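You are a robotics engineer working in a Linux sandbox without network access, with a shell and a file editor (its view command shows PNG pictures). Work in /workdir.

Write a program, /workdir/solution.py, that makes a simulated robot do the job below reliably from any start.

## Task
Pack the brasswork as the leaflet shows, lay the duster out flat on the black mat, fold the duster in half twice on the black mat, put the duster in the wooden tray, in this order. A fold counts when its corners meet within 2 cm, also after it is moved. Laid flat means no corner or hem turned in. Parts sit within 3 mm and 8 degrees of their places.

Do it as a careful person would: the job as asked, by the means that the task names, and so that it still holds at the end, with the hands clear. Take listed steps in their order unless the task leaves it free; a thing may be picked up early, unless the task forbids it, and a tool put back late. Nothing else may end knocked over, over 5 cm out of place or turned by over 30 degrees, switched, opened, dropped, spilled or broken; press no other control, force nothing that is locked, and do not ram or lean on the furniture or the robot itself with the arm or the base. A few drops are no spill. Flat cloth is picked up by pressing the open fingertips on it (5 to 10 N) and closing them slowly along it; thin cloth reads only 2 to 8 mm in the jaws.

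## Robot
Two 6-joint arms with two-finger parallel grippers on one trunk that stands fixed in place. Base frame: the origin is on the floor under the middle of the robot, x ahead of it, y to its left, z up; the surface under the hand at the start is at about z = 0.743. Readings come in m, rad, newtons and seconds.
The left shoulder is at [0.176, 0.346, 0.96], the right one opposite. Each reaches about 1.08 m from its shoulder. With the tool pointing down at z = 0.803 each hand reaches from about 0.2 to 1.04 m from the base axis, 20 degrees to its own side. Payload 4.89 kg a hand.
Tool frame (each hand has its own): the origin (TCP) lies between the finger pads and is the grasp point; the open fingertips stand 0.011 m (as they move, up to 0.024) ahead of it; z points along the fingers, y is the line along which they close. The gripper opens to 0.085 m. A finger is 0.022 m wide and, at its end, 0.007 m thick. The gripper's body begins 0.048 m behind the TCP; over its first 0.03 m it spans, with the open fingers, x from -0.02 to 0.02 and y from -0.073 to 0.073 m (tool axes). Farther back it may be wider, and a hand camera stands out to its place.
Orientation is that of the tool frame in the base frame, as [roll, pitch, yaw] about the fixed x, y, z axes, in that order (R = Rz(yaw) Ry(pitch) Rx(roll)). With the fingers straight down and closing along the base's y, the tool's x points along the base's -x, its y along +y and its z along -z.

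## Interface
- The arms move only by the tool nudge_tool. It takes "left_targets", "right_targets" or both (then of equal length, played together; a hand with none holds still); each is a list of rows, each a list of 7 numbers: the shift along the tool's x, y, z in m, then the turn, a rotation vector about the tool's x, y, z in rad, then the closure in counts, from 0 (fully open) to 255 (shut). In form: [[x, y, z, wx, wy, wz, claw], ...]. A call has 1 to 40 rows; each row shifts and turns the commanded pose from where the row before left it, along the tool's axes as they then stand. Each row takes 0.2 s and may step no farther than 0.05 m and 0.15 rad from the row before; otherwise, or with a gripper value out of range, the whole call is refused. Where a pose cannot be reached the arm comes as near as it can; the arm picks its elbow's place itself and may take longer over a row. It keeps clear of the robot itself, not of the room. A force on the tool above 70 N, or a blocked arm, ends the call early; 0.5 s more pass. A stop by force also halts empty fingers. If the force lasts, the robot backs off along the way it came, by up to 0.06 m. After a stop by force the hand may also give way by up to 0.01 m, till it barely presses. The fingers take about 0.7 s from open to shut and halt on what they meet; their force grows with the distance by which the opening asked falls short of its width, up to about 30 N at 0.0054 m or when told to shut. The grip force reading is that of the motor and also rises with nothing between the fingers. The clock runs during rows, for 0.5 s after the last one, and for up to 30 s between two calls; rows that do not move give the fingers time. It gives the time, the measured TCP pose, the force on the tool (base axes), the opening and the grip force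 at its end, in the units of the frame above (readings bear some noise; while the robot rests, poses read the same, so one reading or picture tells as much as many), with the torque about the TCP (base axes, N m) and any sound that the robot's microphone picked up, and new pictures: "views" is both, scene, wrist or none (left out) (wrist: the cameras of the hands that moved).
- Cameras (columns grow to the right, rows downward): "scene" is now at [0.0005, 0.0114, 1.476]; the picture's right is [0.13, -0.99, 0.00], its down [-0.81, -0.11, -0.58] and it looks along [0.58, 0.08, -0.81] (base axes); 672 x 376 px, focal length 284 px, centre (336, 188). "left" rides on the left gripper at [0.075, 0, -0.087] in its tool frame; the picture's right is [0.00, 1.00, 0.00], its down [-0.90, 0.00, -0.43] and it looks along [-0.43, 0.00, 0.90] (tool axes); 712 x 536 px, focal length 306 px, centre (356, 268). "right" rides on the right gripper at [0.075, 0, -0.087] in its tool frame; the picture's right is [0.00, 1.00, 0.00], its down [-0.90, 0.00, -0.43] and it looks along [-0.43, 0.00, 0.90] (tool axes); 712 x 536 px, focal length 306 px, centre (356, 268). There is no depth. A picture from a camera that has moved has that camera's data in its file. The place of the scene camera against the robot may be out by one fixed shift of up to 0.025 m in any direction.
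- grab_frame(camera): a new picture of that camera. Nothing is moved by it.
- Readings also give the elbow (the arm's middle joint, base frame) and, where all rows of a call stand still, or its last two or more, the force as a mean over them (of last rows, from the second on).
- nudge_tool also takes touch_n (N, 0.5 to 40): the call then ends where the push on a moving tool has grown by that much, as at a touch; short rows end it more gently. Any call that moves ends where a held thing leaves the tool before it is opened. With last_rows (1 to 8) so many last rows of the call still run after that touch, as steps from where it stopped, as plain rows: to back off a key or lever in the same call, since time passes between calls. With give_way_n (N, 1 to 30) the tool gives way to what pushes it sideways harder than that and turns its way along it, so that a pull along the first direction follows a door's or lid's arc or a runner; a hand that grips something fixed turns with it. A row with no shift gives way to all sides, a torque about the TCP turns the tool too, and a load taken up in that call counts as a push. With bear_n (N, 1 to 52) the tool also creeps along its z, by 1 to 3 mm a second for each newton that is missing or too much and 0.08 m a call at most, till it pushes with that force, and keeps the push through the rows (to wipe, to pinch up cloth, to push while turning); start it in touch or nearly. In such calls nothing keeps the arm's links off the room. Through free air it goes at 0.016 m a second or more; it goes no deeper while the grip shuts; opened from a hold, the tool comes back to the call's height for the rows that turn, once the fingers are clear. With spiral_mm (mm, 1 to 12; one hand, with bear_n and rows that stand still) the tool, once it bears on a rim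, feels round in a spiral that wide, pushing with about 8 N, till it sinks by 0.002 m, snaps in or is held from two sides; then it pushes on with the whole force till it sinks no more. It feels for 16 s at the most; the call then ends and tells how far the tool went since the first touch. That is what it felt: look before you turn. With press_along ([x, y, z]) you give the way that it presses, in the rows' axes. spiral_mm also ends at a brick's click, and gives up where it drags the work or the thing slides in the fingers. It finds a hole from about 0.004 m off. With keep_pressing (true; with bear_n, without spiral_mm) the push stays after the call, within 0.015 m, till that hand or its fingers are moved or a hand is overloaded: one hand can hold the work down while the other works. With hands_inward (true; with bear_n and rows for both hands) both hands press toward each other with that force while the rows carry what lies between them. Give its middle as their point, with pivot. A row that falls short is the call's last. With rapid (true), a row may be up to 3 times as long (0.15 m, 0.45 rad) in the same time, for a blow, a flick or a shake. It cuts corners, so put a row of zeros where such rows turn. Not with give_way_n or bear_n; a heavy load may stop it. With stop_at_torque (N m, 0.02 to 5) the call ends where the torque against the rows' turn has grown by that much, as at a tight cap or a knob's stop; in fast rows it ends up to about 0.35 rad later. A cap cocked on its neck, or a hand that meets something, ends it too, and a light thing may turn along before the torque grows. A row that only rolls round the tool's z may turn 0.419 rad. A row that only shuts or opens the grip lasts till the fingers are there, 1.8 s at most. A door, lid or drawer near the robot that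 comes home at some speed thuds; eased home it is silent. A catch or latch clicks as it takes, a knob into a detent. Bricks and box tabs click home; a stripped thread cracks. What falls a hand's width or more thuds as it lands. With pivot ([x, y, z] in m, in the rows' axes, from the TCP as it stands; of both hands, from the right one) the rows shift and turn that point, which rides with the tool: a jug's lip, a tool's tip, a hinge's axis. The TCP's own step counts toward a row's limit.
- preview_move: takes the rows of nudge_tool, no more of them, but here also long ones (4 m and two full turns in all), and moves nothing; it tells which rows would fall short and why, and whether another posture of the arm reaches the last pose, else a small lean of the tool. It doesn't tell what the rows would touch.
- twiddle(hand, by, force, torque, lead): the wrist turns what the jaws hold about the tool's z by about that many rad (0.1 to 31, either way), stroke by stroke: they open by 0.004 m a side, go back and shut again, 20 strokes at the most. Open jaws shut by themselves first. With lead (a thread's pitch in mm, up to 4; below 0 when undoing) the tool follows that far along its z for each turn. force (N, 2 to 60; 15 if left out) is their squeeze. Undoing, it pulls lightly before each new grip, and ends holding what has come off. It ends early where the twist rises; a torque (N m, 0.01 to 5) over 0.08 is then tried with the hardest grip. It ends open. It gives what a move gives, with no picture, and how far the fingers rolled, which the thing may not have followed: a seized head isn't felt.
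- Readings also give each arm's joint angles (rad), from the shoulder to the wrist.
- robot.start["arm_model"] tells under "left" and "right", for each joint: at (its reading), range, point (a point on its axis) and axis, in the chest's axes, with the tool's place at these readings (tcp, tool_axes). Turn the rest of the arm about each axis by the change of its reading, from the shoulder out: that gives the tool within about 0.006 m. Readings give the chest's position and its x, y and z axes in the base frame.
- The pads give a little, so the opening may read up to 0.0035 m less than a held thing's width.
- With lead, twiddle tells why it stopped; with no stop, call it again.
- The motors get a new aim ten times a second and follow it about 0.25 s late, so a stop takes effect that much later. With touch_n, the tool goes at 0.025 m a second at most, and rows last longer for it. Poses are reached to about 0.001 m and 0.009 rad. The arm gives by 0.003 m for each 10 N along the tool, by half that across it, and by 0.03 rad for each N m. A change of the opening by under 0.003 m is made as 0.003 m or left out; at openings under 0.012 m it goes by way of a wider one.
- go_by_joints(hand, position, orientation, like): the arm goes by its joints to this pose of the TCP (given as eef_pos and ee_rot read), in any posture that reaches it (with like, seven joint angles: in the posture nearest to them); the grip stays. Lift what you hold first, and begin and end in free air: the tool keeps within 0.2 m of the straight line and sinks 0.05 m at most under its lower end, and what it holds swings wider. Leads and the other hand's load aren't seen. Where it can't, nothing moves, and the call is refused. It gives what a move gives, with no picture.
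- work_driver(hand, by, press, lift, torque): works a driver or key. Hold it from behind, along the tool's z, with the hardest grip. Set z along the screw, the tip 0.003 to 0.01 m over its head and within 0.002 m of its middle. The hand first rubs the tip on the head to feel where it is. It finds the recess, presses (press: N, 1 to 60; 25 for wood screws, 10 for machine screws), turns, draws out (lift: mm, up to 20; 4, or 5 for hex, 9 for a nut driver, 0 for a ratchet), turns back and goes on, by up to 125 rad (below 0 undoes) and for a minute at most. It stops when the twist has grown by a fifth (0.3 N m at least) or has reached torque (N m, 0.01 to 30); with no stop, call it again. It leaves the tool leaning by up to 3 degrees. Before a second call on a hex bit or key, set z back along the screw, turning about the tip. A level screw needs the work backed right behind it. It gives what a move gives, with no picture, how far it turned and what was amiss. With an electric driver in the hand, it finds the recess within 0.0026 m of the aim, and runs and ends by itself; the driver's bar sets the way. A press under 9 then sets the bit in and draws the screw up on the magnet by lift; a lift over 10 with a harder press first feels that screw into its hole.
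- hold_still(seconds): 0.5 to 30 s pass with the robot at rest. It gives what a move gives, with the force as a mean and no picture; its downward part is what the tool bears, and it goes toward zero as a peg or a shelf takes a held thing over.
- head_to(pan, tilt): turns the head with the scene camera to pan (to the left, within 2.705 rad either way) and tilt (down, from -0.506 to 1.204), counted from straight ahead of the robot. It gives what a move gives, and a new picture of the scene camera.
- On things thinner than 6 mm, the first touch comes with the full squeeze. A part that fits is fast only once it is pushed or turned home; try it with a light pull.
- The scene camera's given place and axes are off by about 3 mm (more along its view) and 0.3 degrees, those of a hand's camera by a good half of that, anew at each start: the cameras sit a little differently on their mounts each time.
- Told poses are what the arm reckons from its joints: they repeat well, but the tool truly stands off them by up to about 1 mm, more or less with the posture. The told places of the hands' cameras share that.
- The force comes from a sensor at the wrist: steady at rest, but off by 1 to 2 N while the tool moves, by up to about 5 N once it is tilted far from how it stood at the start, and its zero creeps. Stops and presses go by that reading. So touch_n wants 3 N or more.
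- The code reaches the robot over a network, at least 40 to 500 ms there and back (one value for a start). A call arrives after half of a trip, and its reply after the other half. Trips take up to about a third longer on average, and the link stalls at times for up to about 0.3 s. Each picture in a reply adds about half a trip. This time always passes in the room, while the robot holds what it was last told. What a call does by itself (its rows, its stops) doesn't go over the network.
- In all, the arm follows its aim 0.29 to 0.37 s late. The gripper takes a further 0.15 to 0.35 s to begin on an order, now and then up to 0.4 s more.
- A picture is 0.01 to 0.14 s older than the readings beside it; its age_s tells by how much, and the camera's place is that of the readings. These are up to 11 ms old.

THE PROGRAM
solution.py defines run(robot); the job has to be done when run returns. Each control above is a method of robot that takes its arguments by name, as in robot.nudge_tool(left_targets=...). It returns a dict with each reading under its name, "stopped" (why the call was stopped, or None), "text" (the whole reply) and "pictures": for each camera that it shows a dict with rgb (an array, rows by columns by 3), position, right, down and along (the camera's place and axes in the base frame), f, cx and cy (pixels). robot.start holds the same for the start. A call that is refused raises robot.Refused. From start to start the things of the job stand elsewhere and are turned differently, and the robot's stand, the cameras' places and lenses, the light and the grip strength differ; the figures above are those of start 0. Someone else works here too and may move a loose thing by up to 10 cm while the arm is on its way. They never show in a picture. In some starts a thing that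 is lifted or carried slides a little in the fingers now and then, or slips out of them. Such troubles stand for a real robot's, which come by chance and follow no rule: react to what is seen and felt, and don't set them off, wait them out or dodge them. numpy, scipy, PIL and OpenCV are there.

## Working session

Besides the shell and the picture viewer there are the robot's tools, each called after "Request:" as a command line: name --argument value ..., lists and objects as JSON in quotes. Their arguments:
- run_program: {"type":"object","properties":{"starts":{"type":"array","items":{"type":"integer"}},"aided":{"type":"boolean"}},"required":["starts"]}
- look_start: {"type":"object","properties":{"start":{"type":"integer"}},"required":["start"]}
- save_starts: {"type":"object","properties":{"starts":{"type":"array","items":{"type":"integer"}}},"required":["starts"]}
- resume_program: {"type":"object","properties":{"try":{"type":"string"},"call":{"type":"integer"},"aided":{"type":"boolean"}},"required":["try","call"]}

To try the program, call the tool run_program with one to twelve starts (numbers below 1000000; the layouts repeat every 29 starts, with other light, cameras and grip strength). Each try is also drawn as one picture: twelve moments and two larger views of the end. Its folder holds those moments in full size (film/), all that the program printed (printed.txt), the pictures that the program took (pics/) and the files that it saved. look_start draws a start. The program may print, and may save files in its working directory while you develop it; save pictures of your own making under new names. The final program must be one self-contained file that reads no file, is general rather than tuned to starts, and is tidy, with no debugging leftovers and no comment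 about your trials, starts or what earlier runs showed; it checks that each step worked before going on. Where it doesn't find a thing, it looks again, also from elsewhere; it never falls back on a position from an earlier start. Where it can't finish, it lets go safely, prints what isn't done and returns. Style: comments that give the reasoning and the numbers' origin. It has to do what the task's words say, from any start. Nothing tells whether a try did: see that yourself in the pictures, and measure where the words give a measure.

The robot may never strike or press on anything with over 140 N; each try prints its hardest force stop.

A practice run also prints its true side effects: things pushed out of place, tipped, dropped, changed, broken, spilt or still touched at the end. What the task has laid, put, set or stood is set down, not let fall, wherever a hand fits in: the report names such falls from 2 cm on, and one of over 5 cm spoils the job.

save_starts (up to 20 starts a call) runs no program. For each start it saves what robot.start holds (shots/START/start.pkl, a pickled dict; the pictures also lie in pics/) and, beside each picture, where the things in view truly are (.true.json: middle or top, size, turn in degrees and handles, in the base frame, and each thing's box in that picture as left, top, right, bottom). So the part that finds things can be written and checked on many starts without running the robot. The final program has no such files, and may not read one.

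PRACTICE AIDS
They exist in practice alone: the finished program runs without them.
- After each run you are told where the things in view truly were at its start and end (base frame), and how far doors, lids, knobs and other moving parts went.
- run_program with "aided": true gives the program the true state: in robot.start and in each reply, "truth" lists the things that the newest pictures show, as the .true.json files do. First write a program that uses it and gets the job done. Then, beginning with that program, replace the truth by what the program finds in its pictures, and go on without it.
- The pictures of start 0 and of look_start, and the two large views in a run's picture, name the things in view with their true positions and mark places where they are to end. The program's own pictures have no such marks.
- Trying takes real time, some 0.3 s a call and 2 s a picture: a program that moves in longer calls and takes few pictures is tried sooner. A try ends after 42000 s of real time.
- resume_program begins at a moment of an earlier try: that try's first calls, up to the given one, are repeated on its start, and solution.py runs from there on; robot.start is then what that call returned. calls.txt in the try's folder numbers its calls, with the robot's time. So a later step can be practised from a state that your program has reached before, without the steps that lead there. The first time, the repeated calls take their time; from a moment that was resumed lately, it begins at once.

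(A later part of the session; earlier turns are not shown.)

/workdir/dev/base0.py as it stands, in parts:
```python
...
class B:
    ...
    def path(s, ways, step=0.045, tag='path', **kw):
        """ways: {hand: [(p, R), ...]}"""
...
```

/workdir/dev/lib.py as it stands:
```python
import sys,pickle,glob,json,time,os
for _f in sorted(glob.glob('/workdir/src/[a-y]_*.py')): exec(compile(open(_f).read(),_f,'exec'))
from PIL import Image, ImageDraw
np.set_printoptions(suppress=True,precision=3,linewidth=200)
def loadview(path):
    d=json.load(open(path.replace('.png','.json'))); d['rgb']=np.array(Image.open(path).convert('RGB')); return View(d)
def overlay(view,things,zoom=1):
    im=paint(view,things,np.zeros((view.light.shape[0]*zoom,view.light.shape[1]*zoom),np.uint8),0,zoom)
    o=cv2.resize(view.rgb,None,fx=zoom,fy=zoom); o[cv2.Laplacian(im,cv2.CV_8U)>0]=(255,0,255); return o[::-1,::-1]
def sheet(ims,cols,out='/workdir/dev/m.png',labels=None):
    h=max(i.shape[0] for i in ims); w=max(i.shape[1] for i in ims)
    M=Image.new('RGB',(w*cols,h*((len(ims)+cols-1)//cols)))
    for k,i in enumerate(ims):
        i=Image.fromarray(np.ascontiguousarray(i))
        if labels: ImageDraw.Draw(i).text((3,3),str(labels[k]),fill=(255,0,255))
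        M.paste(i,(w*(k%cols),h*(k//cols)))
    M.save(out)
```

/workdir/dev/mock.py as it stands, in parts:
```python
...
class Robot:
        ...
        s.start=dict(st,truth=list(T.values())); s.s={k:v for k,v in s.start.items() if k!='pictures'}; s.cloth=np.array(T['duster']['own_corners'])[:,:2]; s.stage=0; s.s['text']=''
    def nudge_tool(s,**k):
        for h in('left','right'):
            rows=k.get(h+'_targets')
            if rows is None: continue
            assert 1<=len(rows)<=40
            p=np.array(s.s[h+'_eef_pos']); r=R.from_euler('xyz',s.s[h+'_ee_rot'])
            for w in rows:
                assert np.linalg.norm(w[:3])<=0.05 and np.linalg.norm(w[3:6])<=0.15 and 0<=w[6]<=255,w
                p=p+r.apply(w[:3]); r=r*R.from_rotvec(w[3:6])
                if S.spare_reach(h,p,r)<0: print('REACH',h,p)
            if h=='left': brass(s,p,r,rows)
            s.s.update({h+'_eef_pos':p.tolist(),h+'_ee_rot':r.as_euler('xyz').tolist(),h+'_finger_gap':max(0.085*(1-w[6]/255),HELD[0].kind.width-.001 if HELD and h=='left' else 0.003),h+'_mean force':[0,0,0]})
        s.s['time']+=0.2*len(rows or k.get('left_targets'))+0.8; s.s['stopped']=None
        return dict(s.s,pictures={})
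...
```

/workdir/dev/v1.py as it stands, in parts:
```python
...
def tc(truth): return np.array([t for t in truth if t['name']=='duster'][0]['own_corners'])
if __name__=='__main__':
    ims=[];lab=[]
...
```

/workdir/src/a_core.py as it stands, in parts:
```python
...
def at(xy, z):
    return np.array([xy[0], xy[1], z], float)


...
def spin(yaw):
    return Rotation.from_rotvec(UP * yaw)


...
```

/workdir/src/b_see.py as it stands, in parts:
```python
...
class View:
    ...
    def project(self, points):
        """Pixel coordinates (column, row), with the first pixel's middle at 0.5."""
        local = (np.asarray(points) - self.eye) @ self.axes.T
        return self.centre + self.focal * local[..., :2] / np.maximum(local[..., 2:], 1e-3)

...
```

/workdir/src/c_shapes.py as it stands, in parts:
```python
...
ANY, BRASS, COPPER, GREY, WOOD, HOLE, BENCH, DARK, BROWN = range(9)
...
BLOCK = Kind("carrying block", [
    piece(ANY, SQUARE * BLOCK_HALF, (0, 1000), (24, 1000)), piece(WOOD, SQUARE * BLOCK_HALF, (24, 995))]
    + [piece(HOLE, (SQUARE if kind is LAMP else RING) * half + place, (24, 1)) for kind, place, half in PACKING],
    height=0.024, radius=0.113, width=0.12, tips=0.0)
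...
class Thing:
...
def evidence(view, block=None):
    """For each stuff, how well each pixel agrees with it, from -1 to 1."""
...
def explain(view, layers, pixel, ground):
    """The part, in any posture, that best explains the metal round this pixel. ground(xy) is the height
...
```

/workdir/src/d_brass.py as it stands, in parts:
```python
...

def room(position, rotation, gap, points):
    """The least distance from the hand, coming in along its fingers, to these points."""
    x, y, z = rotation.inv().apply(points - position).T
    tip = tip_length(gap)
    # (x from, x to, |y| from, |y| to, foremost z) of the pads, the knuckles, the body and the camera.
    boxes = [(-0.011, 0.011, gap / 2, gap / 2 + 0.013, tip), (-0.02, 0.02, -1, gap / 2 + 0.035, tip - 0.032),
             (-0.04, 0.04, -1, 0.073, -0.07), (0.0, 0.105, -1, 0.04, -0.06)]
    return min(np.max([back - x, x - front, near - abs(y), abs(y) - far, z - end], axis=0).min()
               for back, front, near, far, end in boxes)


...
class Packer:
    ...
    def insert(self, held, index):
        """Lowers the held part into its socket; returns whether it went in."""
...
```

```bash
cd /workdir; dev/br.sh runs/026_start{150,156,165,168} | cut -c1-1500; grep -c "left the tool" runs/01[0-2]_*/log.txt | grep -v ":0"
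```

```text
== runs/026_start150 layout 5 A 0 B 1
S(llvccw) | l m.89 e1 t0 p0 #24:slip NOTIN lost {} S(llcvcw) | l m.87 e1 t0 p0.3 #47:r6 in {} S(lcvcl-w) | l m.89 e1 t0 p0 NOTIN #75:r4 aside {} | l m.87 e0 t0 p0 NOTIN #105:r4 aside {} | l m.89 e1 t0 p0 NOTIN #129:r4 aside {} | l m.88 e1 t0 p0 NOTIN #159:r4 aside {} | l m.87 e1 t0 NONE | l m.90 e1 t0 NONE | l m.87 e1 t0 p0 #205:r3 NOTIN aside {} | l m.87 e0 t0 p0 NOTIN #245:r4 aside {} | l m.89 e1 t0 p0 DROP1 lost {} S(lcvcl-w) | l m.87 e0 t0 NONE | l m.88 e1 t0 p0 #307:r4 #309:spiral in 1 | v m.90 e0 t0 p0 DROP3 lost 1 S(ccl-w) S(cl-w) S(vccwl-) | v m.90 e0 t0 p0 #352:r9 in 12 | c m.79 e0 t0 p0 #368:r9 in 123 | c m.89 e0 t0 p0 DROP2 lost 123 S(l-wc-) | c-ly m.23 e8 t65 NONE S(l-wc-) | c-ly m.27 e8 t65 NONE S(l-wc-) | c-ly m.25 e8 t65 NONE S(l-c-w) | c-ly m.25 e8 t65 NONE S(l-c-w) | c-ly m.24 e9 t65 NONE S(l-c-w) | c-ly m.26 e8 t65 NONE S(l-wc-) | c-ly m.24 e8 t65 NONE S(l-wc-) | c-ly m.28 e8 t65 NONE S(l-c-w) | c-ly m.23 e8 t65 NONE | w m.88 e162 t0 NONE | w m.93 e1 t0 p0 #453:r9 in 1235 | l-ly m.57 e3 t68 NONE | l-ly m.55 e3 t68 NONE | l-ly m.56 e3 t68 NONE | l-ly m.57 e3 t68 NONE | l-ly m.57 e3 t68 NONE | l-ly m.57 e3 t68 NONE | l-ly m.58 e3 t68 NONE | l-ly m.58 e3 t68 NONE | l-ly m.55 e3 t68 NONE | l-ly m.59 e3 t68 NONE | c-ly m.44 e5 t65 p0.3 sk3.1 M-10 #609:r3 aside | c-ly m.88 e1 t87 p0.55 #627:r5 aside | c m.00 e2 t0 NONE S(cl-) | c m.85 e1 t0 NONE S(cl-) | c m.85 e1 t0 NONE S(cl-) | c m.86 e1 t0 NONE S(cl-) | c m.84 e0 t0 p0 #661:r9 in 12345 TROUBLE not in the block
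== runs/026_start156 layout 11 A 0 B 0
S(vllccw) | l m.89 e0 t0 p0 #26:r9 in 0 | l m.92 e1 t0 p0 DROP0 lost 0 S(vl-ccw) | l-ly m.91 e0 t90 p0.55 #67:r5 aside | l m.86 e1 t0 p0 #81:r6 #83:spiral in 01 | v m.88 e0 t0 p0 #99:r9 in 012 | c m.88 e1 t0 p0 #113:slip DROP3 lost 012 S(c-cw) | c m.87 e0 t0 p0 #135:slip NOTIN lost 012 S(c-c-w) | c-ly m.64 e1 t87 p0.55 #160:r6 aside | c m.00 e2 t0 NONE S(c-cw) | c m.86 e1 t0 NONE S(c-cw) | c m.86 e1 t0 NONE S(c-cw) | c m.87 e0 t0 p0 #189:r9 in 0123 | c-ly m.90 e1 t87 p0 sk3.1 #204:slip lost S(c-w) | c-ly m.78 e2 t87 p0 M-1 #220:slip lost S(cw) | c m.85 e1 t0 NONE S(cw) | c m.86 e1 t0 NONE S(cw) | c m.85 e1 t0 NONE S(cw) | c m.86 e0 t0 p0 DROP1 lost 0123 S(c-w) | c-ly m.85 e2 t87 p0 M-4 #276:r6 aside | c-ly m.86 e1 t87 p0.55 #291:r5 aside | c m.85 e1 t0 p0 #305:r9 in 01234 | w m.92 e1 t0 p0 #321:r9 in 012345
== runs/026_start165 layout 20 A 1 B 1
S(llccvw) | l m.89 e1 t0 p0 DROP0 lost {} S(ll-ccvw) | l-ly m.90 e1 t90 p0 sk3.1 #50:r6 aside | l-ly m.92 e2 t90 p0.55 #65:r4 aside | l m.87 e1 t0 p0 #79:r5 #81:spiral in 0 | l m.92 e2 t0 p0.3 M-9 DROP2 lost 0 S(l-ccvw) | l-ly m.41 e4 t57 NONE S(l-ccvw) | l-ly m.79 e1 t57 p0.3 sk3.1 M-75 #126:r2 aside | l-ly m.94 e1 t90 p0.55 #144:r5 aside | l m.87 e1 t0 p0 #158:r5 #160:spiral in 01 | v m.90 e1 t0 p0 #173:slip NOTIN lost 01 S(ccvw) | v m.90 e1 t0 p0 #196:r9 in 012 | c m.88 e1 t0 p0 #212:r9 in 0123 | c m.88 e1 t0 p0 DROP1 lost 0123 S(c-w) | c-ly m.86 e1 t87 p0.55 #250:slip lost S(c-w-) | c-ly m.92 e2 t87 p0.15 sk3.1 #268:r6 aside | c-ly m.89 e1 t87 p0.55 #283:r6 aside | c m.00 e2 t0 NONE S(cw-) | c m.86 e1 t0 NONE S(cw-) | c m.86 e1 t0 NONE S(cw-) | c m.89 e0 t0 p0 #312:r9 in 01234 | w-ly m.85 e1 t87 p0.55 #330:r5 aside | w m.78 e1 t0 p0 #344:r9 in 012345
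== runs/026_start168 layout 23 A 1 B 0
S(llcvcw) | l m.94 e0 t0 NONE | l m.94 e0 t0 NONE | l m.94 e0 t0 NONE | l m.94 e0 t0 NONE | l m.94 e0 t0 NONE | l m.94 e1 t0 NONE | l m.94 e0 t0 NONE | l m.94 e0 t0 NONE | l m.94 e0 t0 NONE | l m.94 e0 t0 NONE | l m.94 e0 t0 NONE | l m.94 e0 t0 NONE | l m.94 e0 t0 NONE | l m.94 e0 t0 NONE | l m.94 e0 t0 NONE | l m.94 e0 t0 NONE | l m.95 e0 t0 NONE | l m.95 e0 t0 NONE | l m.94 e0 t0 NONE | l m.94 e0 t0 NONE | v m.83 e0 t0 p0 DROP0 lost {} S(llccvw) | v m.81 e1 t0 p0 #309:r9 in 2 | c m.86 e0 t0 p0 #324:thud DROP1 lost 2 S(llcw) S(lc) S(llcw) | c m.85; e0 tNone p0 #355:r9 in 23 S(llw) S(l) S(llw) S(llw) S(llw) #370:reach S(l) S(w) S(llw) S(l) S(llw) | w m.92; e0 tNone p0 DROP3 lost 23 S(llw-) S(lw-) S(llw-) | w-ly m.95 e0 tNone p0 sk3.1 #419:r6 aside S(llw) | w-ly m.90 e0 tNone p0.55 #439:r6 aside S(llw) S(lw) S(llw) | w m.83; e0 tNone p0 #459:r9 in 235 S(ll) S(l) S(ll) | l m.94; e0 tNone NONE S(ll) S(l) S(ll) | l m.94; e0 tNone NONE S(ll) S(l) S(ll) | l m.94; e0 tNone NONE S(ll) S(l) S(ll) | l m.94; e0 tNone NONE S(ll) S(l) S(ll) | l m.94; e0 tNone NONE S(ll) S(l) S(ll) | l m.94; e0 tNone NONE S(ll) S(l) S(ll) | l m.94; e0 tNone NONE S(ll) S(l) S(ll) | l m.94; e0 tNone NONE S(ll) S(l) S(ll) | l m.94; e0 tNone NONE S(ll) S(l) S(ll) | l m.94; e0 tNone NONE S(ll) S(l) S(ll) | l m.94; e0 tNone NONE S(ll) S(l) S(ll) | l m.94; e0 tNone NONE S(ll) S(l) S(ll) | l m.94; e0 tNone NONE S(ll) S(l) S(ll) | l m.94; e0 tNone NONE S(ll) S(l) S(ll) | l m.94; e0 tNone NONE S(ll) S(l) S(ll) | l m
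runs/011_start30/log.txt:1
runs/011_start31/log.txt:1
```

```bash
cd /workdir; for d in runs/026_start{150,156,165}; do sed '/^PACKED/q' $d/log.txt | grep -B3 -A1 "left the tool" | grep -v preview | sed -e 's/nudge_tool//' | cut -c1-170; done | head -60
```

```text
  #22   L[1] [0.5488 0.4539 0.789 ] F[-0.3, -0.4, 0.2] gap 0.0320 t=47.3
TAKE engine lamp [ 0.0001 -0.0001  0.049 ] yaw -0.000 m 0.00 
  #23   L[2] [0.548  0.4537 0.823 ] F[-0.1, -0.2, -1.2] gap 0.0320 t=48.7
  #24   L[7] [0.6504 0.5228 0.8238] F[0.1, -0.4, 0.0] gap 0.0000 t=50.4 STOP: stopped in row 5 (left hand): the held thing left the tool; the commanded pose is now the me
INSERT False 
  #111   L[1] [0.4469 0.5005 0.7847] F[0.0, 0.2, 0.7] gap 0.0284 t=206.8
TAKE grease cup [-0.0002  0.      0.0447] yaw -0.000 m 0.00 
  #112   L[2] [0.447  0.5006 0.8527] F[-0.4, -0.3, -0.5] gap 0.0200 t=207.9
  #113   L[19] [0.4473 0.5005 0.8516] F[-0.1, 0.1, 0.3] gap 0.0176 t=208.3 STOP: stopped in row 1 (left hand): the held thing left the tool; the commanded pose is now the
  #114   L[3] [0.4473 0.5005 0.8516] F[-0.5, 0.4, -0.1] gap 0.0604 t=210.4
--
  #133   L[3] [0.5518 0.4678 0.7848] F[0.2, 0.0, 0.4] gap 0.0288 t=241.7
  #134   L[1] [0.5518 0.4678 0.7848] F[0.1, -0.2, 0.3] gap 0.0288 t=243.2
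TAKE grease cup [0.0004 0.     0.0448] yaw 0.000 m 0.00 
  #135   L[3] [0.5512 0.4676 0.8518] F[-0.2, -0.3, -0.6] gap 0.0176 t=244.4 STOP: stopped in row 3 (left hand): the held thing left the tool; the commanded pose is now th
INSERT False 
--
TAKE grease cup [0.0216 0.     0.0109] yaw -1.982 m 0.00 up [-1.     -0.0012 -0.002 ] 
  #202   L[1] [0.5532 0.5048 0.7654] F[0.5, 0.3, 0.2] gap 0.0284 t=373.5
  #204   L[19] [0.569  0.4235 0.8532] F[0.2, -0.3, 0.5] gap 0.0000 t=375.4 STOP: stopped in row 6 (left hand): the held thing left the tool; the commanded pose is now the
  #205   L[1] [0.5692 0.4234 0.8531] F[0.1, -0.4, 0.0] gap 0.0000 t=376.2
--
TAKE grease cup [-0.0221  0.      0.0116] yaw -2.667 m 0.00 up [ 1.     -0.0005  0.007 ] 
  #218   L[1] [0.5669 0.466  0.7663] F[0.2, 0.5, 0.1] gap 0.0284 t=401.5
  #220   L[30] [0.6081 0.2315 0.8522] F[0.5, 0.7, -0.4] gap 0.0112 t=406.5 STOP: stopped in row 22 (left hand): the held thing left the tool; the commanded pose is now th
  #221   L[1] [0.6082 0.2316 0.8522] F[0.1, 0.8, -0.3] gap 0.0000 t=407.4
  #171   L[3] [0.5633 0.4251 0.7993] F[0.2, 0.4, 0.2] gap 0.0289 t=352.6
  #172   L[1] [0.5633 0.4251 0.7994] F[-0.4, 0.4, 0.5] gap 0.0289 t=354.1
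TAKE safety valve [-0.0003  0.      0.0594] yaw 0.000 m 0.00 
  #173   L[4] [0.5636 0.4251 0.8769] F[0.4, 0.4, -1.0] gap 0.0051 t=355.7 STOP: stopped in row 4 (left hand): the held thing left the tool; the commanded pose is now the 
INSERT False 
--
TAKE grease cup [-0.02   -0.      0.0283] yaw -0.006 m 0.00 up [ 0.8546  0.0004 -0.5193] 
  #248   L[1] [0.5174 0.5143 0.7683] F[0.5, 0.2, -0.1] gap 0.0289 t=494.8
  #250   L[31] [0.5669 0.3512 0.855 ] F[0.5, -0.8, 0.2] gap 0.0000 t=497.8 STOP: stopped in row 10 (left hand): the held thing left the tool; the commanded pose is now th
  #251   L[1] [0.567  0.3511 0.8551] F[0.1, -0.4, 0.1] gap 0.0000 t=498.9
```

```bash
cd /workdir; grep -v preview runs/026_start168/log.txt | sed -n 14,40p | cut -c1-220; ls runs/026_start168/pics | head -30 | tr '\n' ' '; echo; grep -v preview runs/026_start165/log.txt | grep -A22 "#283 " | cut -c1-250
```

```text
  #12 grab_frame {'camera': 'left'}
LOCATE black mat [0.6846 0.0987 0.74  ] yaw 0.002 m 0.98 (err mm [-0.4 -1.3 -1.5] tilt None yaw 90.0) 
  #13 nudge_tool  L[13] [0.718  0.5546 1.0896] F[-0.7, 0.5, 0.2] gap 0.0852 t=23.3
  #14 grab_frame {'camera': 'left'}
FIND_PARTS [engine lamp [0.5151 0.6209 0.74  ] yaw 2.716 m 0.92 (err mm [-0.2 -0.4  0. ] tilt 0 yaw -114.0); engine lamp [0.6068 0.5593 0.74  ] yaw -0.884 m 0.82 (err mm [-1.3 -0.8  0. ] tilt 0 yaw 37.0); grease cup [0.5
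  #16 nudge_tool  L[10] [0.5148 0.6211 0.8505] F[-0.3, -0.4, -0.4] gap 0.0464 t=31.4
  #17 grab_frame {'camera': 'left'}
  #19 nudge_tool  L[27] [0.5163 0.6212 0.85  ] F[-0.9, 0.1, 1.4] gap 0.0464 t=39.4
  #20 grab_frame {'camera': 'left'}
  #22 nudge_tool  L[27] [0.5158 0.6209 0.8498] F[-0.4, 0.0, 0.1] gap 0.0464 t=47.0
  #23 grab_frame {'camera': 'left'}
  #25 nudge_tool  L[27] [0.5156 0.6209 0.8502] F[-0.7, -0.7, 0.0] gap 0.0464 t=54.6
  #26 grab_frame {'camera': 'left'}
APPROACH [engine lamp [0.5152 0.6213 0.74  ] yaw 2.718 m 0.94 (err mm [-0.2 -0.   0. ] tilt 0 yaw -114.0); None] 
  #29 nudge_tool  L[27] [0.5157 0.6212 0.8497] F[0.6, -0.3, 0.4] gap 0.0464 t=62.4
  #30 grab_frame {'camera': 'left'}
  #32 nudge_tool  L[27] [0.5155 0.6207 0.8505] F[-0.5, -0.6, 0.3] gap 0.0464 t=70.3
  #33 grab_frame {'camera': 'left'}
  #35 nudge_tool  L[27] [0.5156 0.6213 0.8498] F[-0.3, -0.9, 0.2] gap 0.0464 t=77.8
  #36 grab_frame {'camera': 'left'}
  #38 nudge_tool  L[27] [0.5158 0.6208 0.8502] F[-0.5, 0.0, -0.1] gap 0.0464 t=85.8
  #39 grab_frame {'camera': 'left'}
APPROACH [engine lamp [0.5153 0.6213 0.74  ] yaw 2.712 m 0.94 (err mm [-0.  -0.1  0. ] tilt 0 yaw -114.0); None] 
  #42 nudge_tool  L[27] [0.5157 0.6211 0.8502] F[-0.6, -0.4, 0.0] gap 0.0464 t=94.2
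  #43 grab_frame {'camera': 'left'}
  #45 nudge_tool  L[27] [0.5158 0.621  0.8497] F[-0.9, 0.1, 0.5] gap 0.0464 t=101.7
  #46 grab_frame {'camera': 'left'}
000_left.json 000_left.png 000_right.json 000_right.png 000_scene.json 000_scene.png 003_left.json 003_left.png 006_left.json 006_left.png 008_left.json 008_left.png 011_left.json 011_left.png 014_left.json 014_left.png 017_left.json 017_left.png 021_left.json 021_left.png 025_left.json 025_left.png 029_left.json 029_left.png 033_left.json 033_left.png 038_left.json 038_left.png 042_left.json 042_left.png 
  #283 nudge_tool {'touch_n': 5} L[7] [0.6166 0.1904 0.7746] F[0.3, 1.6, 1.3] gap 0.0286 t=563.5 STOP: stopped in row 6 (left hand): the force on the tool changed by as much as was asked; the commanded pose now li
  #284 nudge_tool  L[2] [0.6166 0.1904 0.7746] F[0.5, 1.4, 0.6] gap 0.0524 t=565.2
  #285 nudge_tool  L[5] [0.6159 0.1479 0.8649] F[0.5, 1.5, -0.6] gap 0.0524 t=567.1
SET_ASIDE True 
  #287 nudge_tool  L[22] [0.6167 0.2046 0.8535] F[-0.1, 0.4, 0.2] gap 0.0432 t=572.8
  #288 grab_frame {'camera': 'left'}
APPROACH [grease cup [0.6164 0.2041 0.7429] yaw 1.565 m 0.00 (err mm [ 0.6 -1.9 -0.1] tilt 0 yaw -11.0); None] 
  #289 nudge_tool  L[12] [0.6682 0.5056 1.089 ] F[-0.6, 0.5, 0.3] gap 0.0853 t=577.7
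  #290 grab_frame {'camera': 'left'}
FIND_PARTS [grease cup [0.6165 0.2059 0.743 ] yaw 0.000 m 0.86 (err mm [ 0.5 -0.1  0. ] tilt 0 yaw -11.0); whistle [0.5932 0.3665 0.752 ] yaw -0.983 m 0.89 up [ 0.3144 -0.9493  0.    ] (err mm [0.  0.9 0. ] tilt 87 yaw 19.0)] 
  #292 nudge_tool  L[12] [0.6168 0.205  0.8543] F[-0.2, 0.3, 0.2] gap 0.0432 t=585.1
  #293 grab_frame {'camera': 'left'}
APPROACH [grease cup [0.6165 0.2059 0.743 ] yaw 0.000 m 0.86 (err mm [ 0.5 -0.1  0. ] tilt 0 yaw -11.0); None] 
  #294 nudge_tool  L[12] [0.6695 0.5047 1.0906] F[0.0, 0.1, -0.3] gap 0.0853 t=590.6
  #295 grab_frame {'camera': 'left'}
FIND_PARTS [grease cup [0.6168 0.2058 0.743 ] yaw 0.000 m 0.86 (err mm [ 0.8 -0.2  0. ] tilt 0 yaw -11.0); whistle [0.5936 0.3661 0.752 ] yaw -1.249 m 0.89 up [ 0.3173 -0.9483  0.    ] (err mm [0.5 0.5 0. ] tilt 87 yaw 19.0)] 
  #297 nudge_tool  L[12] [0.6167 0.2063 0.8528] F[0.2, 0.4, 0.8] gap 0.0435 t=598.6
  #298 grab_frame {'camera': 'left'}
APPROACH [grease cup [0.6168 0.2058 0.743 ] yaw 0.000 m 0.86 (err mm [ 0.8 -0.2  0. ] tilt 0 yaw -11.0); None] 
  #299 nudge_tool  L[12] [0.6682 0.5046 1.0918] F[0.1, 1.3, -0.1] gap 0.0853 t=604.0
  #300 grab_frame {'camera': 'left'}
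FIND_PARTS [grease cup [0.6165 0.2059 0.743 ] yaw 0.000 m 0.86 (err mm [ 0.5 -0.1  0. ] tilt 0 yaw -11.0); whistle [0.5931 0.3658 0.749 ] yaw -0.464 m 0.89 up [ 0.3172 -0.9484  0.    ] (err mm [-0.   0.3 -3. ] tilt 87 yaw 19.0)] 
  #302 nudge_tool  L[13] [0.617  0.2055 0.8525] F[-0.2, 0.6, -0.2] gap 0.0428 t=611.4
```

```bash
cd /workdir; cat > dev/v3.py <<'EOF'
import sys; sys.path.insert(0,'dev')
from lib import *
def near(d,pos,tol=0.02):
    out=[]
    for f in sorted(glob.glob(d+'/pics/*_left.json')):
        j=json.load(open(f)); R=np.array([j['right'],j['down'],j['along']])
        # tool axes from camera axes
        z=0.9*R[2]-0.43*R[1]; x=-0.43*R[2]-0.9*R[1]
        tcp=np.array(j['position'])-0.075*x+0.087*z
        if np.linalg.norm(tcp-pos)<tol: out.append(f.replace('.json','.png'))
    return out
if __name__=='__main__':
    A=near('runs/026_start168',[0.5155,0.621,0.85])[:2]+near('runs/026_start165',[0.6167,0.205,0.853])[:4]
    print(A)
    sheet([loadview(f).rgb[::-1,::-1][100:480,130:-130] for f in A],3,labels=[f[-22:] for f in A])
EOF
python dev/v3.py
```

```text
['runs/026_start168/pics/021_left.png', 'runs/026_start168/pics/025_left.png', 'runs/026_start165/pics/089_left.png', 'runs/026_start165/pics/180_left.png', 'runs/026_start165/pics/330_left.png', 'runs/026_start165/pics/336_left.png']
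```

View /workdir/dev/m.png

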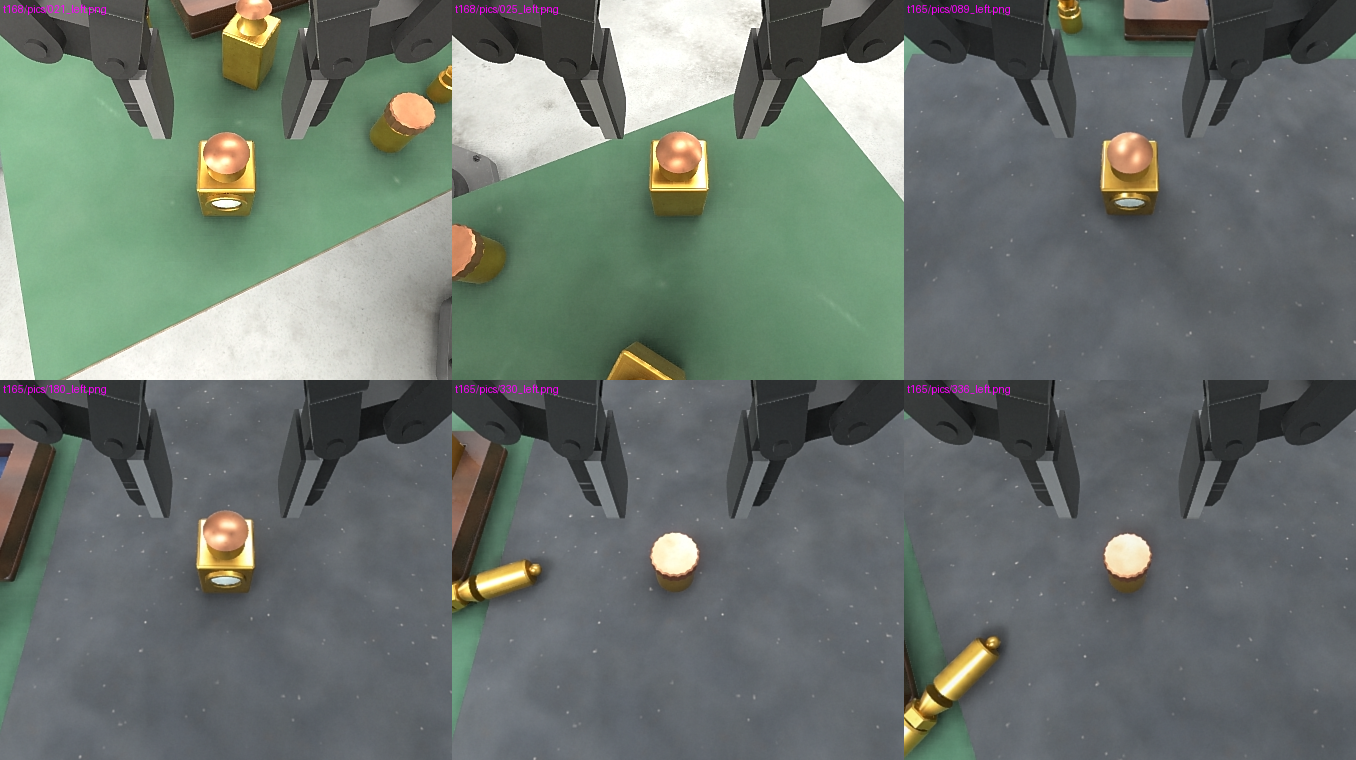

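```bash
cd /workdir; cat > dev/v4.py <<'EOF'
import sys; sys.path.insert(0,'dev')
from lib import *
for f,p,g,blk in [('runs/026_start168/pics/021_left.png',[0.5152,0.6213,0.773],0.74,[0.7195,0.4943]),('runs/026_start168/pics/025_left.png',[0.5152,0.6213,0.773],0.74,[0.7195,0.4943]),('runs/026_start165/pics/330_left.png',[0.6165,0.2059,0.761],0.743,[0.6695,0.4453]),('runs/026_start165/pics/336_left.png',[0.6165,0.2059,0.761],0.743,[0.6695,0.4453])]:
    v=loadview(f); L=evidence(v,Thing(BLOCK,at(blk,0.74),spin(0)))
    px=v.project(np.array(p)); s=explain(v,L,px,lambda xy:g)
    print(s.kind.name,s.foot,s.yaw,s.axis,s.match)
    c,r=px.astype(int)
    for dr in range(-36,40,6): print('   ',dr,v.rgb[r+dr,c],'w%.2f r%.2f l%.2f'%(v.warm[r+dr,c],v.red[r+dr,c],v.light[r+dr,c]),L[[BRASS,COPPER,GREY],r+dr,c].round(1)) if f.endswith(('021_left.png','330_left.png')) else None
EOF
python dev/v4.py
```

```text
engine lamp [0.514 0.621 0.74 ] -0.42004519189500195 [0. 0. 1.] 0.9135617
    -36 [81 65 20] w1.12 r0.19 l-0.85 [ 1.  -0.2 -1. ]
    -30 [253 255 253] w-0.04 r-0.02 l0.44 [1. 1. 1.]
    -24 [143  97  17] w1.76 r0.35 l-0.48 [ 1.  -0.2 -1. ]
    -18 [255 240 126] w0.64 r0.05 l0.38 [ 1.   0.1 -1. ]
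    -12 [186 125  45] w1.26 r0.37 l-0.25 [ 0.6  0.2 -1. ]
    -6 [189 140  56] w1.09 r0.28 l-0.14 [ 0.9 -0.1 -1. ]
    0 [254 186 134] w0.58 r0.29 l0.13 [-0.2  1.  -1. ]
    6 [255 211 155] w0.44 r0.17 l0.25 [ 1.  1. -1.]
    12 [255 254 224] w0.09 r-0.01 l0.43 [1. 1. 1.]
    18 [241 159 113] w0.69 r0.39 l-0.02 [-0.2  1.  -1. ]
    24 [253 186 134] w0.57 r0.29 l0.13 [-0.2  1.  -1. ]
    30 [255 246 192] w0.24 r0.03 l0.40 [ 1.   1.  -0.1]
    36 [227 144 102] w0.72 r0.43 l-0.11 [-0.2  1.  -1. ]
engine lamp [0.517 0.621 0.74 ] 2.7172816050269044 [0. 0. 1.] 0.94091743
safety valve [0.627 0.208 0.743] 0.0 [0. 0. 1.] 0.45083478
    -36 [87 90 94] w-0.02 r0.00 l-0.54 [-1. -1.  1.]
    -30 [76 77 77] w0.04 r0.02 l-0.69 [-1. -1.  1.]
    -24 [85 70 38] w0.76 r0.21 l-0.77 [ 0.7  0.1 -1. ]
    -18 [98 76 48] w0.69 r0.27 l-0.70 [-0.1  0.9 -1. ]
    -12 [189 137 106] w0.60 r0.34 l-0.15 [-0.2  1.  -1. ]
    -6 [255 246 209] w0.25 r0.07 l0.41 [1.  1.  0.1]
    0 [255 253 225] w0.17 r0.04 l0.43 [1.  1.  0.6]
    6 [255 253 225] w0.17 r0.04 l0.43 [1.  1.  0.6]
    12 [255 255 230] w0.15 r0.03 l0.44 [1.  1.  0.8]
    18 [255 255 231] w0.15 r0.03 l0.44 [1.  1.  0.8]
    24 [255 255 231] w0.15 r0.03 l0.44 [1.  1.  0.8]
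    30 [247 239 217] w0.18 r0.07 l0.38 [1.  1.  0.7]
    36 [110 109 115] w0.01 r0.04 l-0.37 [-1. -1.  1.]
grease cup [0.616 0.207 0.743] 0.0 [0. 0. 1.] 0.85259575
```

```bash
cd /workdir; cat dev/p3.py dev/p4.py; cat dev/mock.py | head -75
```

```text
import sys; sys.path.insert(0,'/workdir/dev')
from lib import *
def mk_ground(block,mat):
    def ground(xy):
        if beyond(block,BLOCK_HALF,np.asarray(xy))<0: return BLOCK_TOP
        return MAT_Z if beyond(mat,MAT_HALF,np.asarray(xy))<0 else BENCH_Z
    return ground
def report(parts,truth):
    names=[k.name for k in (LAMP,VALVE,CUP,WHISTLE)]
    T=[t for t in truth if t['name'] in names]; out=[]
    for p in parts:
        c=[t for t in T if t['name']==p.kind.name]
        t=min(c,key=lambda t:np.linalg.norm(np.array(t['centre'])-p.middle)) if c else None
        e=np.linalg.norm((np.array(t['centre'])-p.middle)[:2])*1000 if t else 999
        s='%s%s %.0f m%.2f'%(p.kind.name.split()[-1][0],{1:'',0:'-LY',-1:'-UP'}[p.posture],e,p.match)
        if p.kind is LAMP and t and p.posture==1: s+=' y%.0f'%np.degrees(wrap(p.yaw-np.radians(t['yaw']-90)))
        if e>8: s='!!'+s+str(p.middle)
        out.append(s)
    return '%d/%d '%(len(parts),len(T))+' | '.join(out)
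if __name__=='__main__':
  for n in map(int,sys.argv[2:]):
    for name in sys.argv[1].split(','):
        d=pickle.load(open(f'/workdir/runs/010_start{n}/{name}.pkl','rb')); v=View(d['pic'])
        tm=[t for t in pickle.load(open(f'/workdir/runs/010_start{n}/survey.pkl','rb'))['truth'] if t['name']=='black mat'][0]
        mat=Thing(MAT,at(tm['top'],BENCH_Z),spin(0))
        t0=time.time(); block=find_block(v)
        if block is None: print(n,name,'no block'); continue
        parts=find_parts(v,block,mat,[],mk_ground(block,mat))
        print(n,name,'%.1fs'%(time.time()-t0),report(parts,d['truth']),flush=True)
import sys; sys.path.insert(0,'/workdir/dev')
from p3 import *
for n in map(int,sys.argv[1:]):
    sv=pickle.load(open(f'/workdir/runs/010_start{n}/survey.pkl','rb'))['truth']
    tm=[t for t in sv if t['name']=='black mat'][0]; tb=[t for t in sv if t['name']=='carrying block'][0]
    mat=Thing(MAT,at(tm['top'],BENCH_Z),spin(0)); block=Thing(BLOCK,at(tb['centre'],BENCH_Z),spin(np.radians(tb['yaw']+90)))
    out=[]
    for k in range(6):
        try: d=pickle.load(open(f'/workdir/runs/010_start{n}/part{k}.pkl','rb'))
        except FileNotFoundError: continue
        v=View(d['pic']); names=[x.name for x in (LAMP,VALVE,CUP,WHISTLE)]
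        t=min([t for t in d['truth'] if t['name'] in names],key=lambda t:np.linalg.norm(np.array(t['centre'][:2])-d['tcp'][:2]))
        t0=time.time(); p=explain(v,evidence(v,block),v.project(np.array(t['centre'])+[0.003,-0.002,0]),mk_ground(block,mat))
        out.append(report([p],[t])[4:]+' %.1fs'%(time.time()-t0))
    print(n,' | '.join(out),flush=True)
"""Kinematic stand-in with flat-shaded pictures: catches plain errors before a real try."""
import sys,os,pickle,json,glob,numpy as np,cv2
sys.path.insert(0,'/workdir'); os.makedirs('/tmp/mock',exist_ok=True); os.chdir('/tmp/mock')
import solution as S
from scipy.spatial.transform import Rotation as R
n=int(sys.argv[1]); st=pickle.load(open(f'/workdir/shots/{n}/start.pkl','rb')); T={}
for f in sorted(glob.glob(f'/workdir/shots/{n}/pics/*.true.json')):
    d=json.load(open(f)); d=d if isinstance(d,list) else d.get('things',d)
    for t in d: T[t['name']]=t
m=np.array(T['black mat']['top']); tr=np.array((T.get('wooden tray') or {'centre':T['brass tray']['top']})['centre'])
KINDS={k.name:k for k in (S.LAMP,S.VALVE,S.CUP,S.WHISTLE)}
PARTS=[S.Thing(k,np.r_[m[:2]+o,.74],S.spin(y)) for k,o,y in ((S.LAMP,[-.15,.47],1.),(S.LAMP,[0,.55],2.5),(S.VALVE,[-.16,.38],0),(S.CUP,[-.07,.36],0),(S.CUP,[-.1,.6],0),(S.WHISTLE,[-.08,.45],0))]
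HELD=[]; B=S.Thing(S.BLOCK,np.r_[m[:2]+[.035,.395],.74],S.spin(0))
def brass(s,p,r,rows):
    gap=0.085*(1-rows[-1][6]/255)
    if HELD:
        part,f,q=HELD; part.foot=p+r.apply(f); part.rotation=r*q; part.sunk=0
        if gap>part.kind.width:
            HELD.clear(); g=S.BLOCK_TOP if S.beyond(B,S.BLOCK_HALF,part.middle[:2])<0 else S.MAT_Z if abs(part.middle[1]-m[1])<.28 else .74
            if part.axis[2]>0.97:
                part.rotation=S.spin(part.yaw); part.foot[2]=g
                for i in range(6):
                    if np.linalg.norm((S.seat(B,i).foot-part.foot)[:2])<0.003: part.foot=S.seat(B,i).foot; part.sunk=.016
            else: n=S.lying(part.kind,part.middle,g,S.bearing(part.axis)); part.foot,part.rotation=n.foot,n.rotation
            while any(o is not part and not o.sunk and np.linalg.norm((o.middle-part.middle)[:2])<0.05 for o in PARTS) and g<.75: part.foot=part.foot+[0,0.01,0]
            print('mock release',part.kind.name,part.foot,part.axis)
    else:
        for part in PARTS:
            if np.linalg.norm(part.middle-p)<0.04 and gap<part.kind.width: HELD.extend([part,r.inv().apply(part.foot-p),r.inv()*part.rotation]); break
class Robot:
    class Refused(Exception): pass
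    def __init__(s):
        s.start=dict(st,truth=list(T.values())); s.s={k:v for k,v in s.start.items() if k!='pictures'}; s.cloth=np.array(T['duster']['own_corners'])[:,:2]; s.stage=0; s.s['text']=''
    def nudge_tool(s,**k):
        for h in('left','right'):
            rows=k.get(h+'_targets')
            if rows is None: continue
            assert 1<=len(rows)<=40
            p=np.array(s.s[h+'_eef_pos']); r=R.from_euler('xyz',s.s[h+'_ee_rot'])
            for w in rows:
                assert np.linalg.norm(w[:3])<=0.05 and np.linalg.norm(w[3:6])<=0.15 and 0<=w[6]<=255,w
                p=p+r.apply(w[:3]); r=r*R.from_rotvec(w[3:6])
                if S.spare_reach(h,p,r)<0: print('REACH',h,p)
            if h=='left': brass(s,p,r,rows)
            s.s.update({h+'_eef_pos':p.tolist(),h+'_ee_rot':r.as_euler('xyz').tolist(),h+'_finger_gap':max(0.085*(1-w[6]/255),HELD[0].kind.width-.001 if HELD and h=='left' else 0.003),h+'_mean force':[0,0,0]})
        s.s['time']+=0.2*len(rows or k.get('left_targets'))+0.8; s.s['stopped']=None
        return dict(s.s,pictures={})
    def preview_move(s,**k): return dict(text='ok')
    def head_to(s,**k): return {}
    def grab_frame(s,camera):
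        p=np.array(s.s[camera+'_eef_pos']); r=R.from_euler('xyz',s.s[camera+'_ee_rot'])
        pic=dict(position=p+r.apply([.075,0,-.087]),right=r.apply([0,1,0]),down=r.apply([-.903,0,-.43]),along=r.apply([-.43,0,.903]),f=306.,cx=356,cy=268,rgb=np.full((536,712,3),(82,115,92),np.uint8))
        v=S.View(pic); im=pic['rgb']
        def poly(xy,z,c): cv2.fillConvexPoly(im,np.round(v.project(np.c_[xy,np.full(len(xy),z)])*16-8).astype(np.int32),c,cv2.LINE_AA,4)
        poly(m[:2]+S.SQUARE*S.MAT_HALF,.743,(88,88,92)); poly(tr[:2]+S.SQUARE*.125,.755,(120,85,75))
        b=S.Thing(S.BLOCK,np.r_[m[:2]+[.035,.395],.74],S.spin(0)); l=S.paint(v,[b],np.zeros((536,712),np.uint8)); im[l==S.WOOD]=(130,95,85); im[l==S.HOLE]=(20,30,70)
        l=S.paint(v,sorted(PARTS,key=lambda t:-np.linalg.norm(t.middle-v.eye)),np.zeros((536,712),np.uint8)); im[l==S.BRASS]=(190,160,60); im[l==S.COPPER]=(220,150,105); im[l==S.GREY]=(110,110,110)
        poly(s.cloth,.745,(230,190,40)); return dict(pictures={camera:pic},truth=list(dict(T,duster=dict(T['duster'],own_corners=np.c_[s.cloth,np.full(4,.744)].tolist())).values()))
rb=Robot(); c=m[:2]+[0,-.045]
def after(name,f):
    g=getattr(S.Duster,name)
    def w(*a,**k): r=g(*a,**k); f(); return r
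    setattr(S.Duster,name,w)
def setc(x): rb.cloth=x
def tow(self,o,*g,_t=S.Duster.tow):
    r=_t(self,o,*g); setc(r+S.DIAGONALS*.19); return r
S.Duster.tow=tow
def fo(): rb.stage+=1; setc(c+[-.095,0]+S.DIAGONALS*[.09,.19] if rb.stage==1 else c+[-.095,.095]+S.DIAGONALS*.09)
_lb=S.Duster.left_behind; S.Duster.left_behind=lambda *a: _lb(*a) and False
after('fold',fo); after('stow',lambda:setc(tr[:2]+S.DIAGONALS*.09))
S.run(rb); os.system("grep -E 'REACH|Error|Trouble|line|DONE' log.txt | tail -8 | cut -c1-200; grep -o 't=[0-9.]*' log.txt | tail -1")
```

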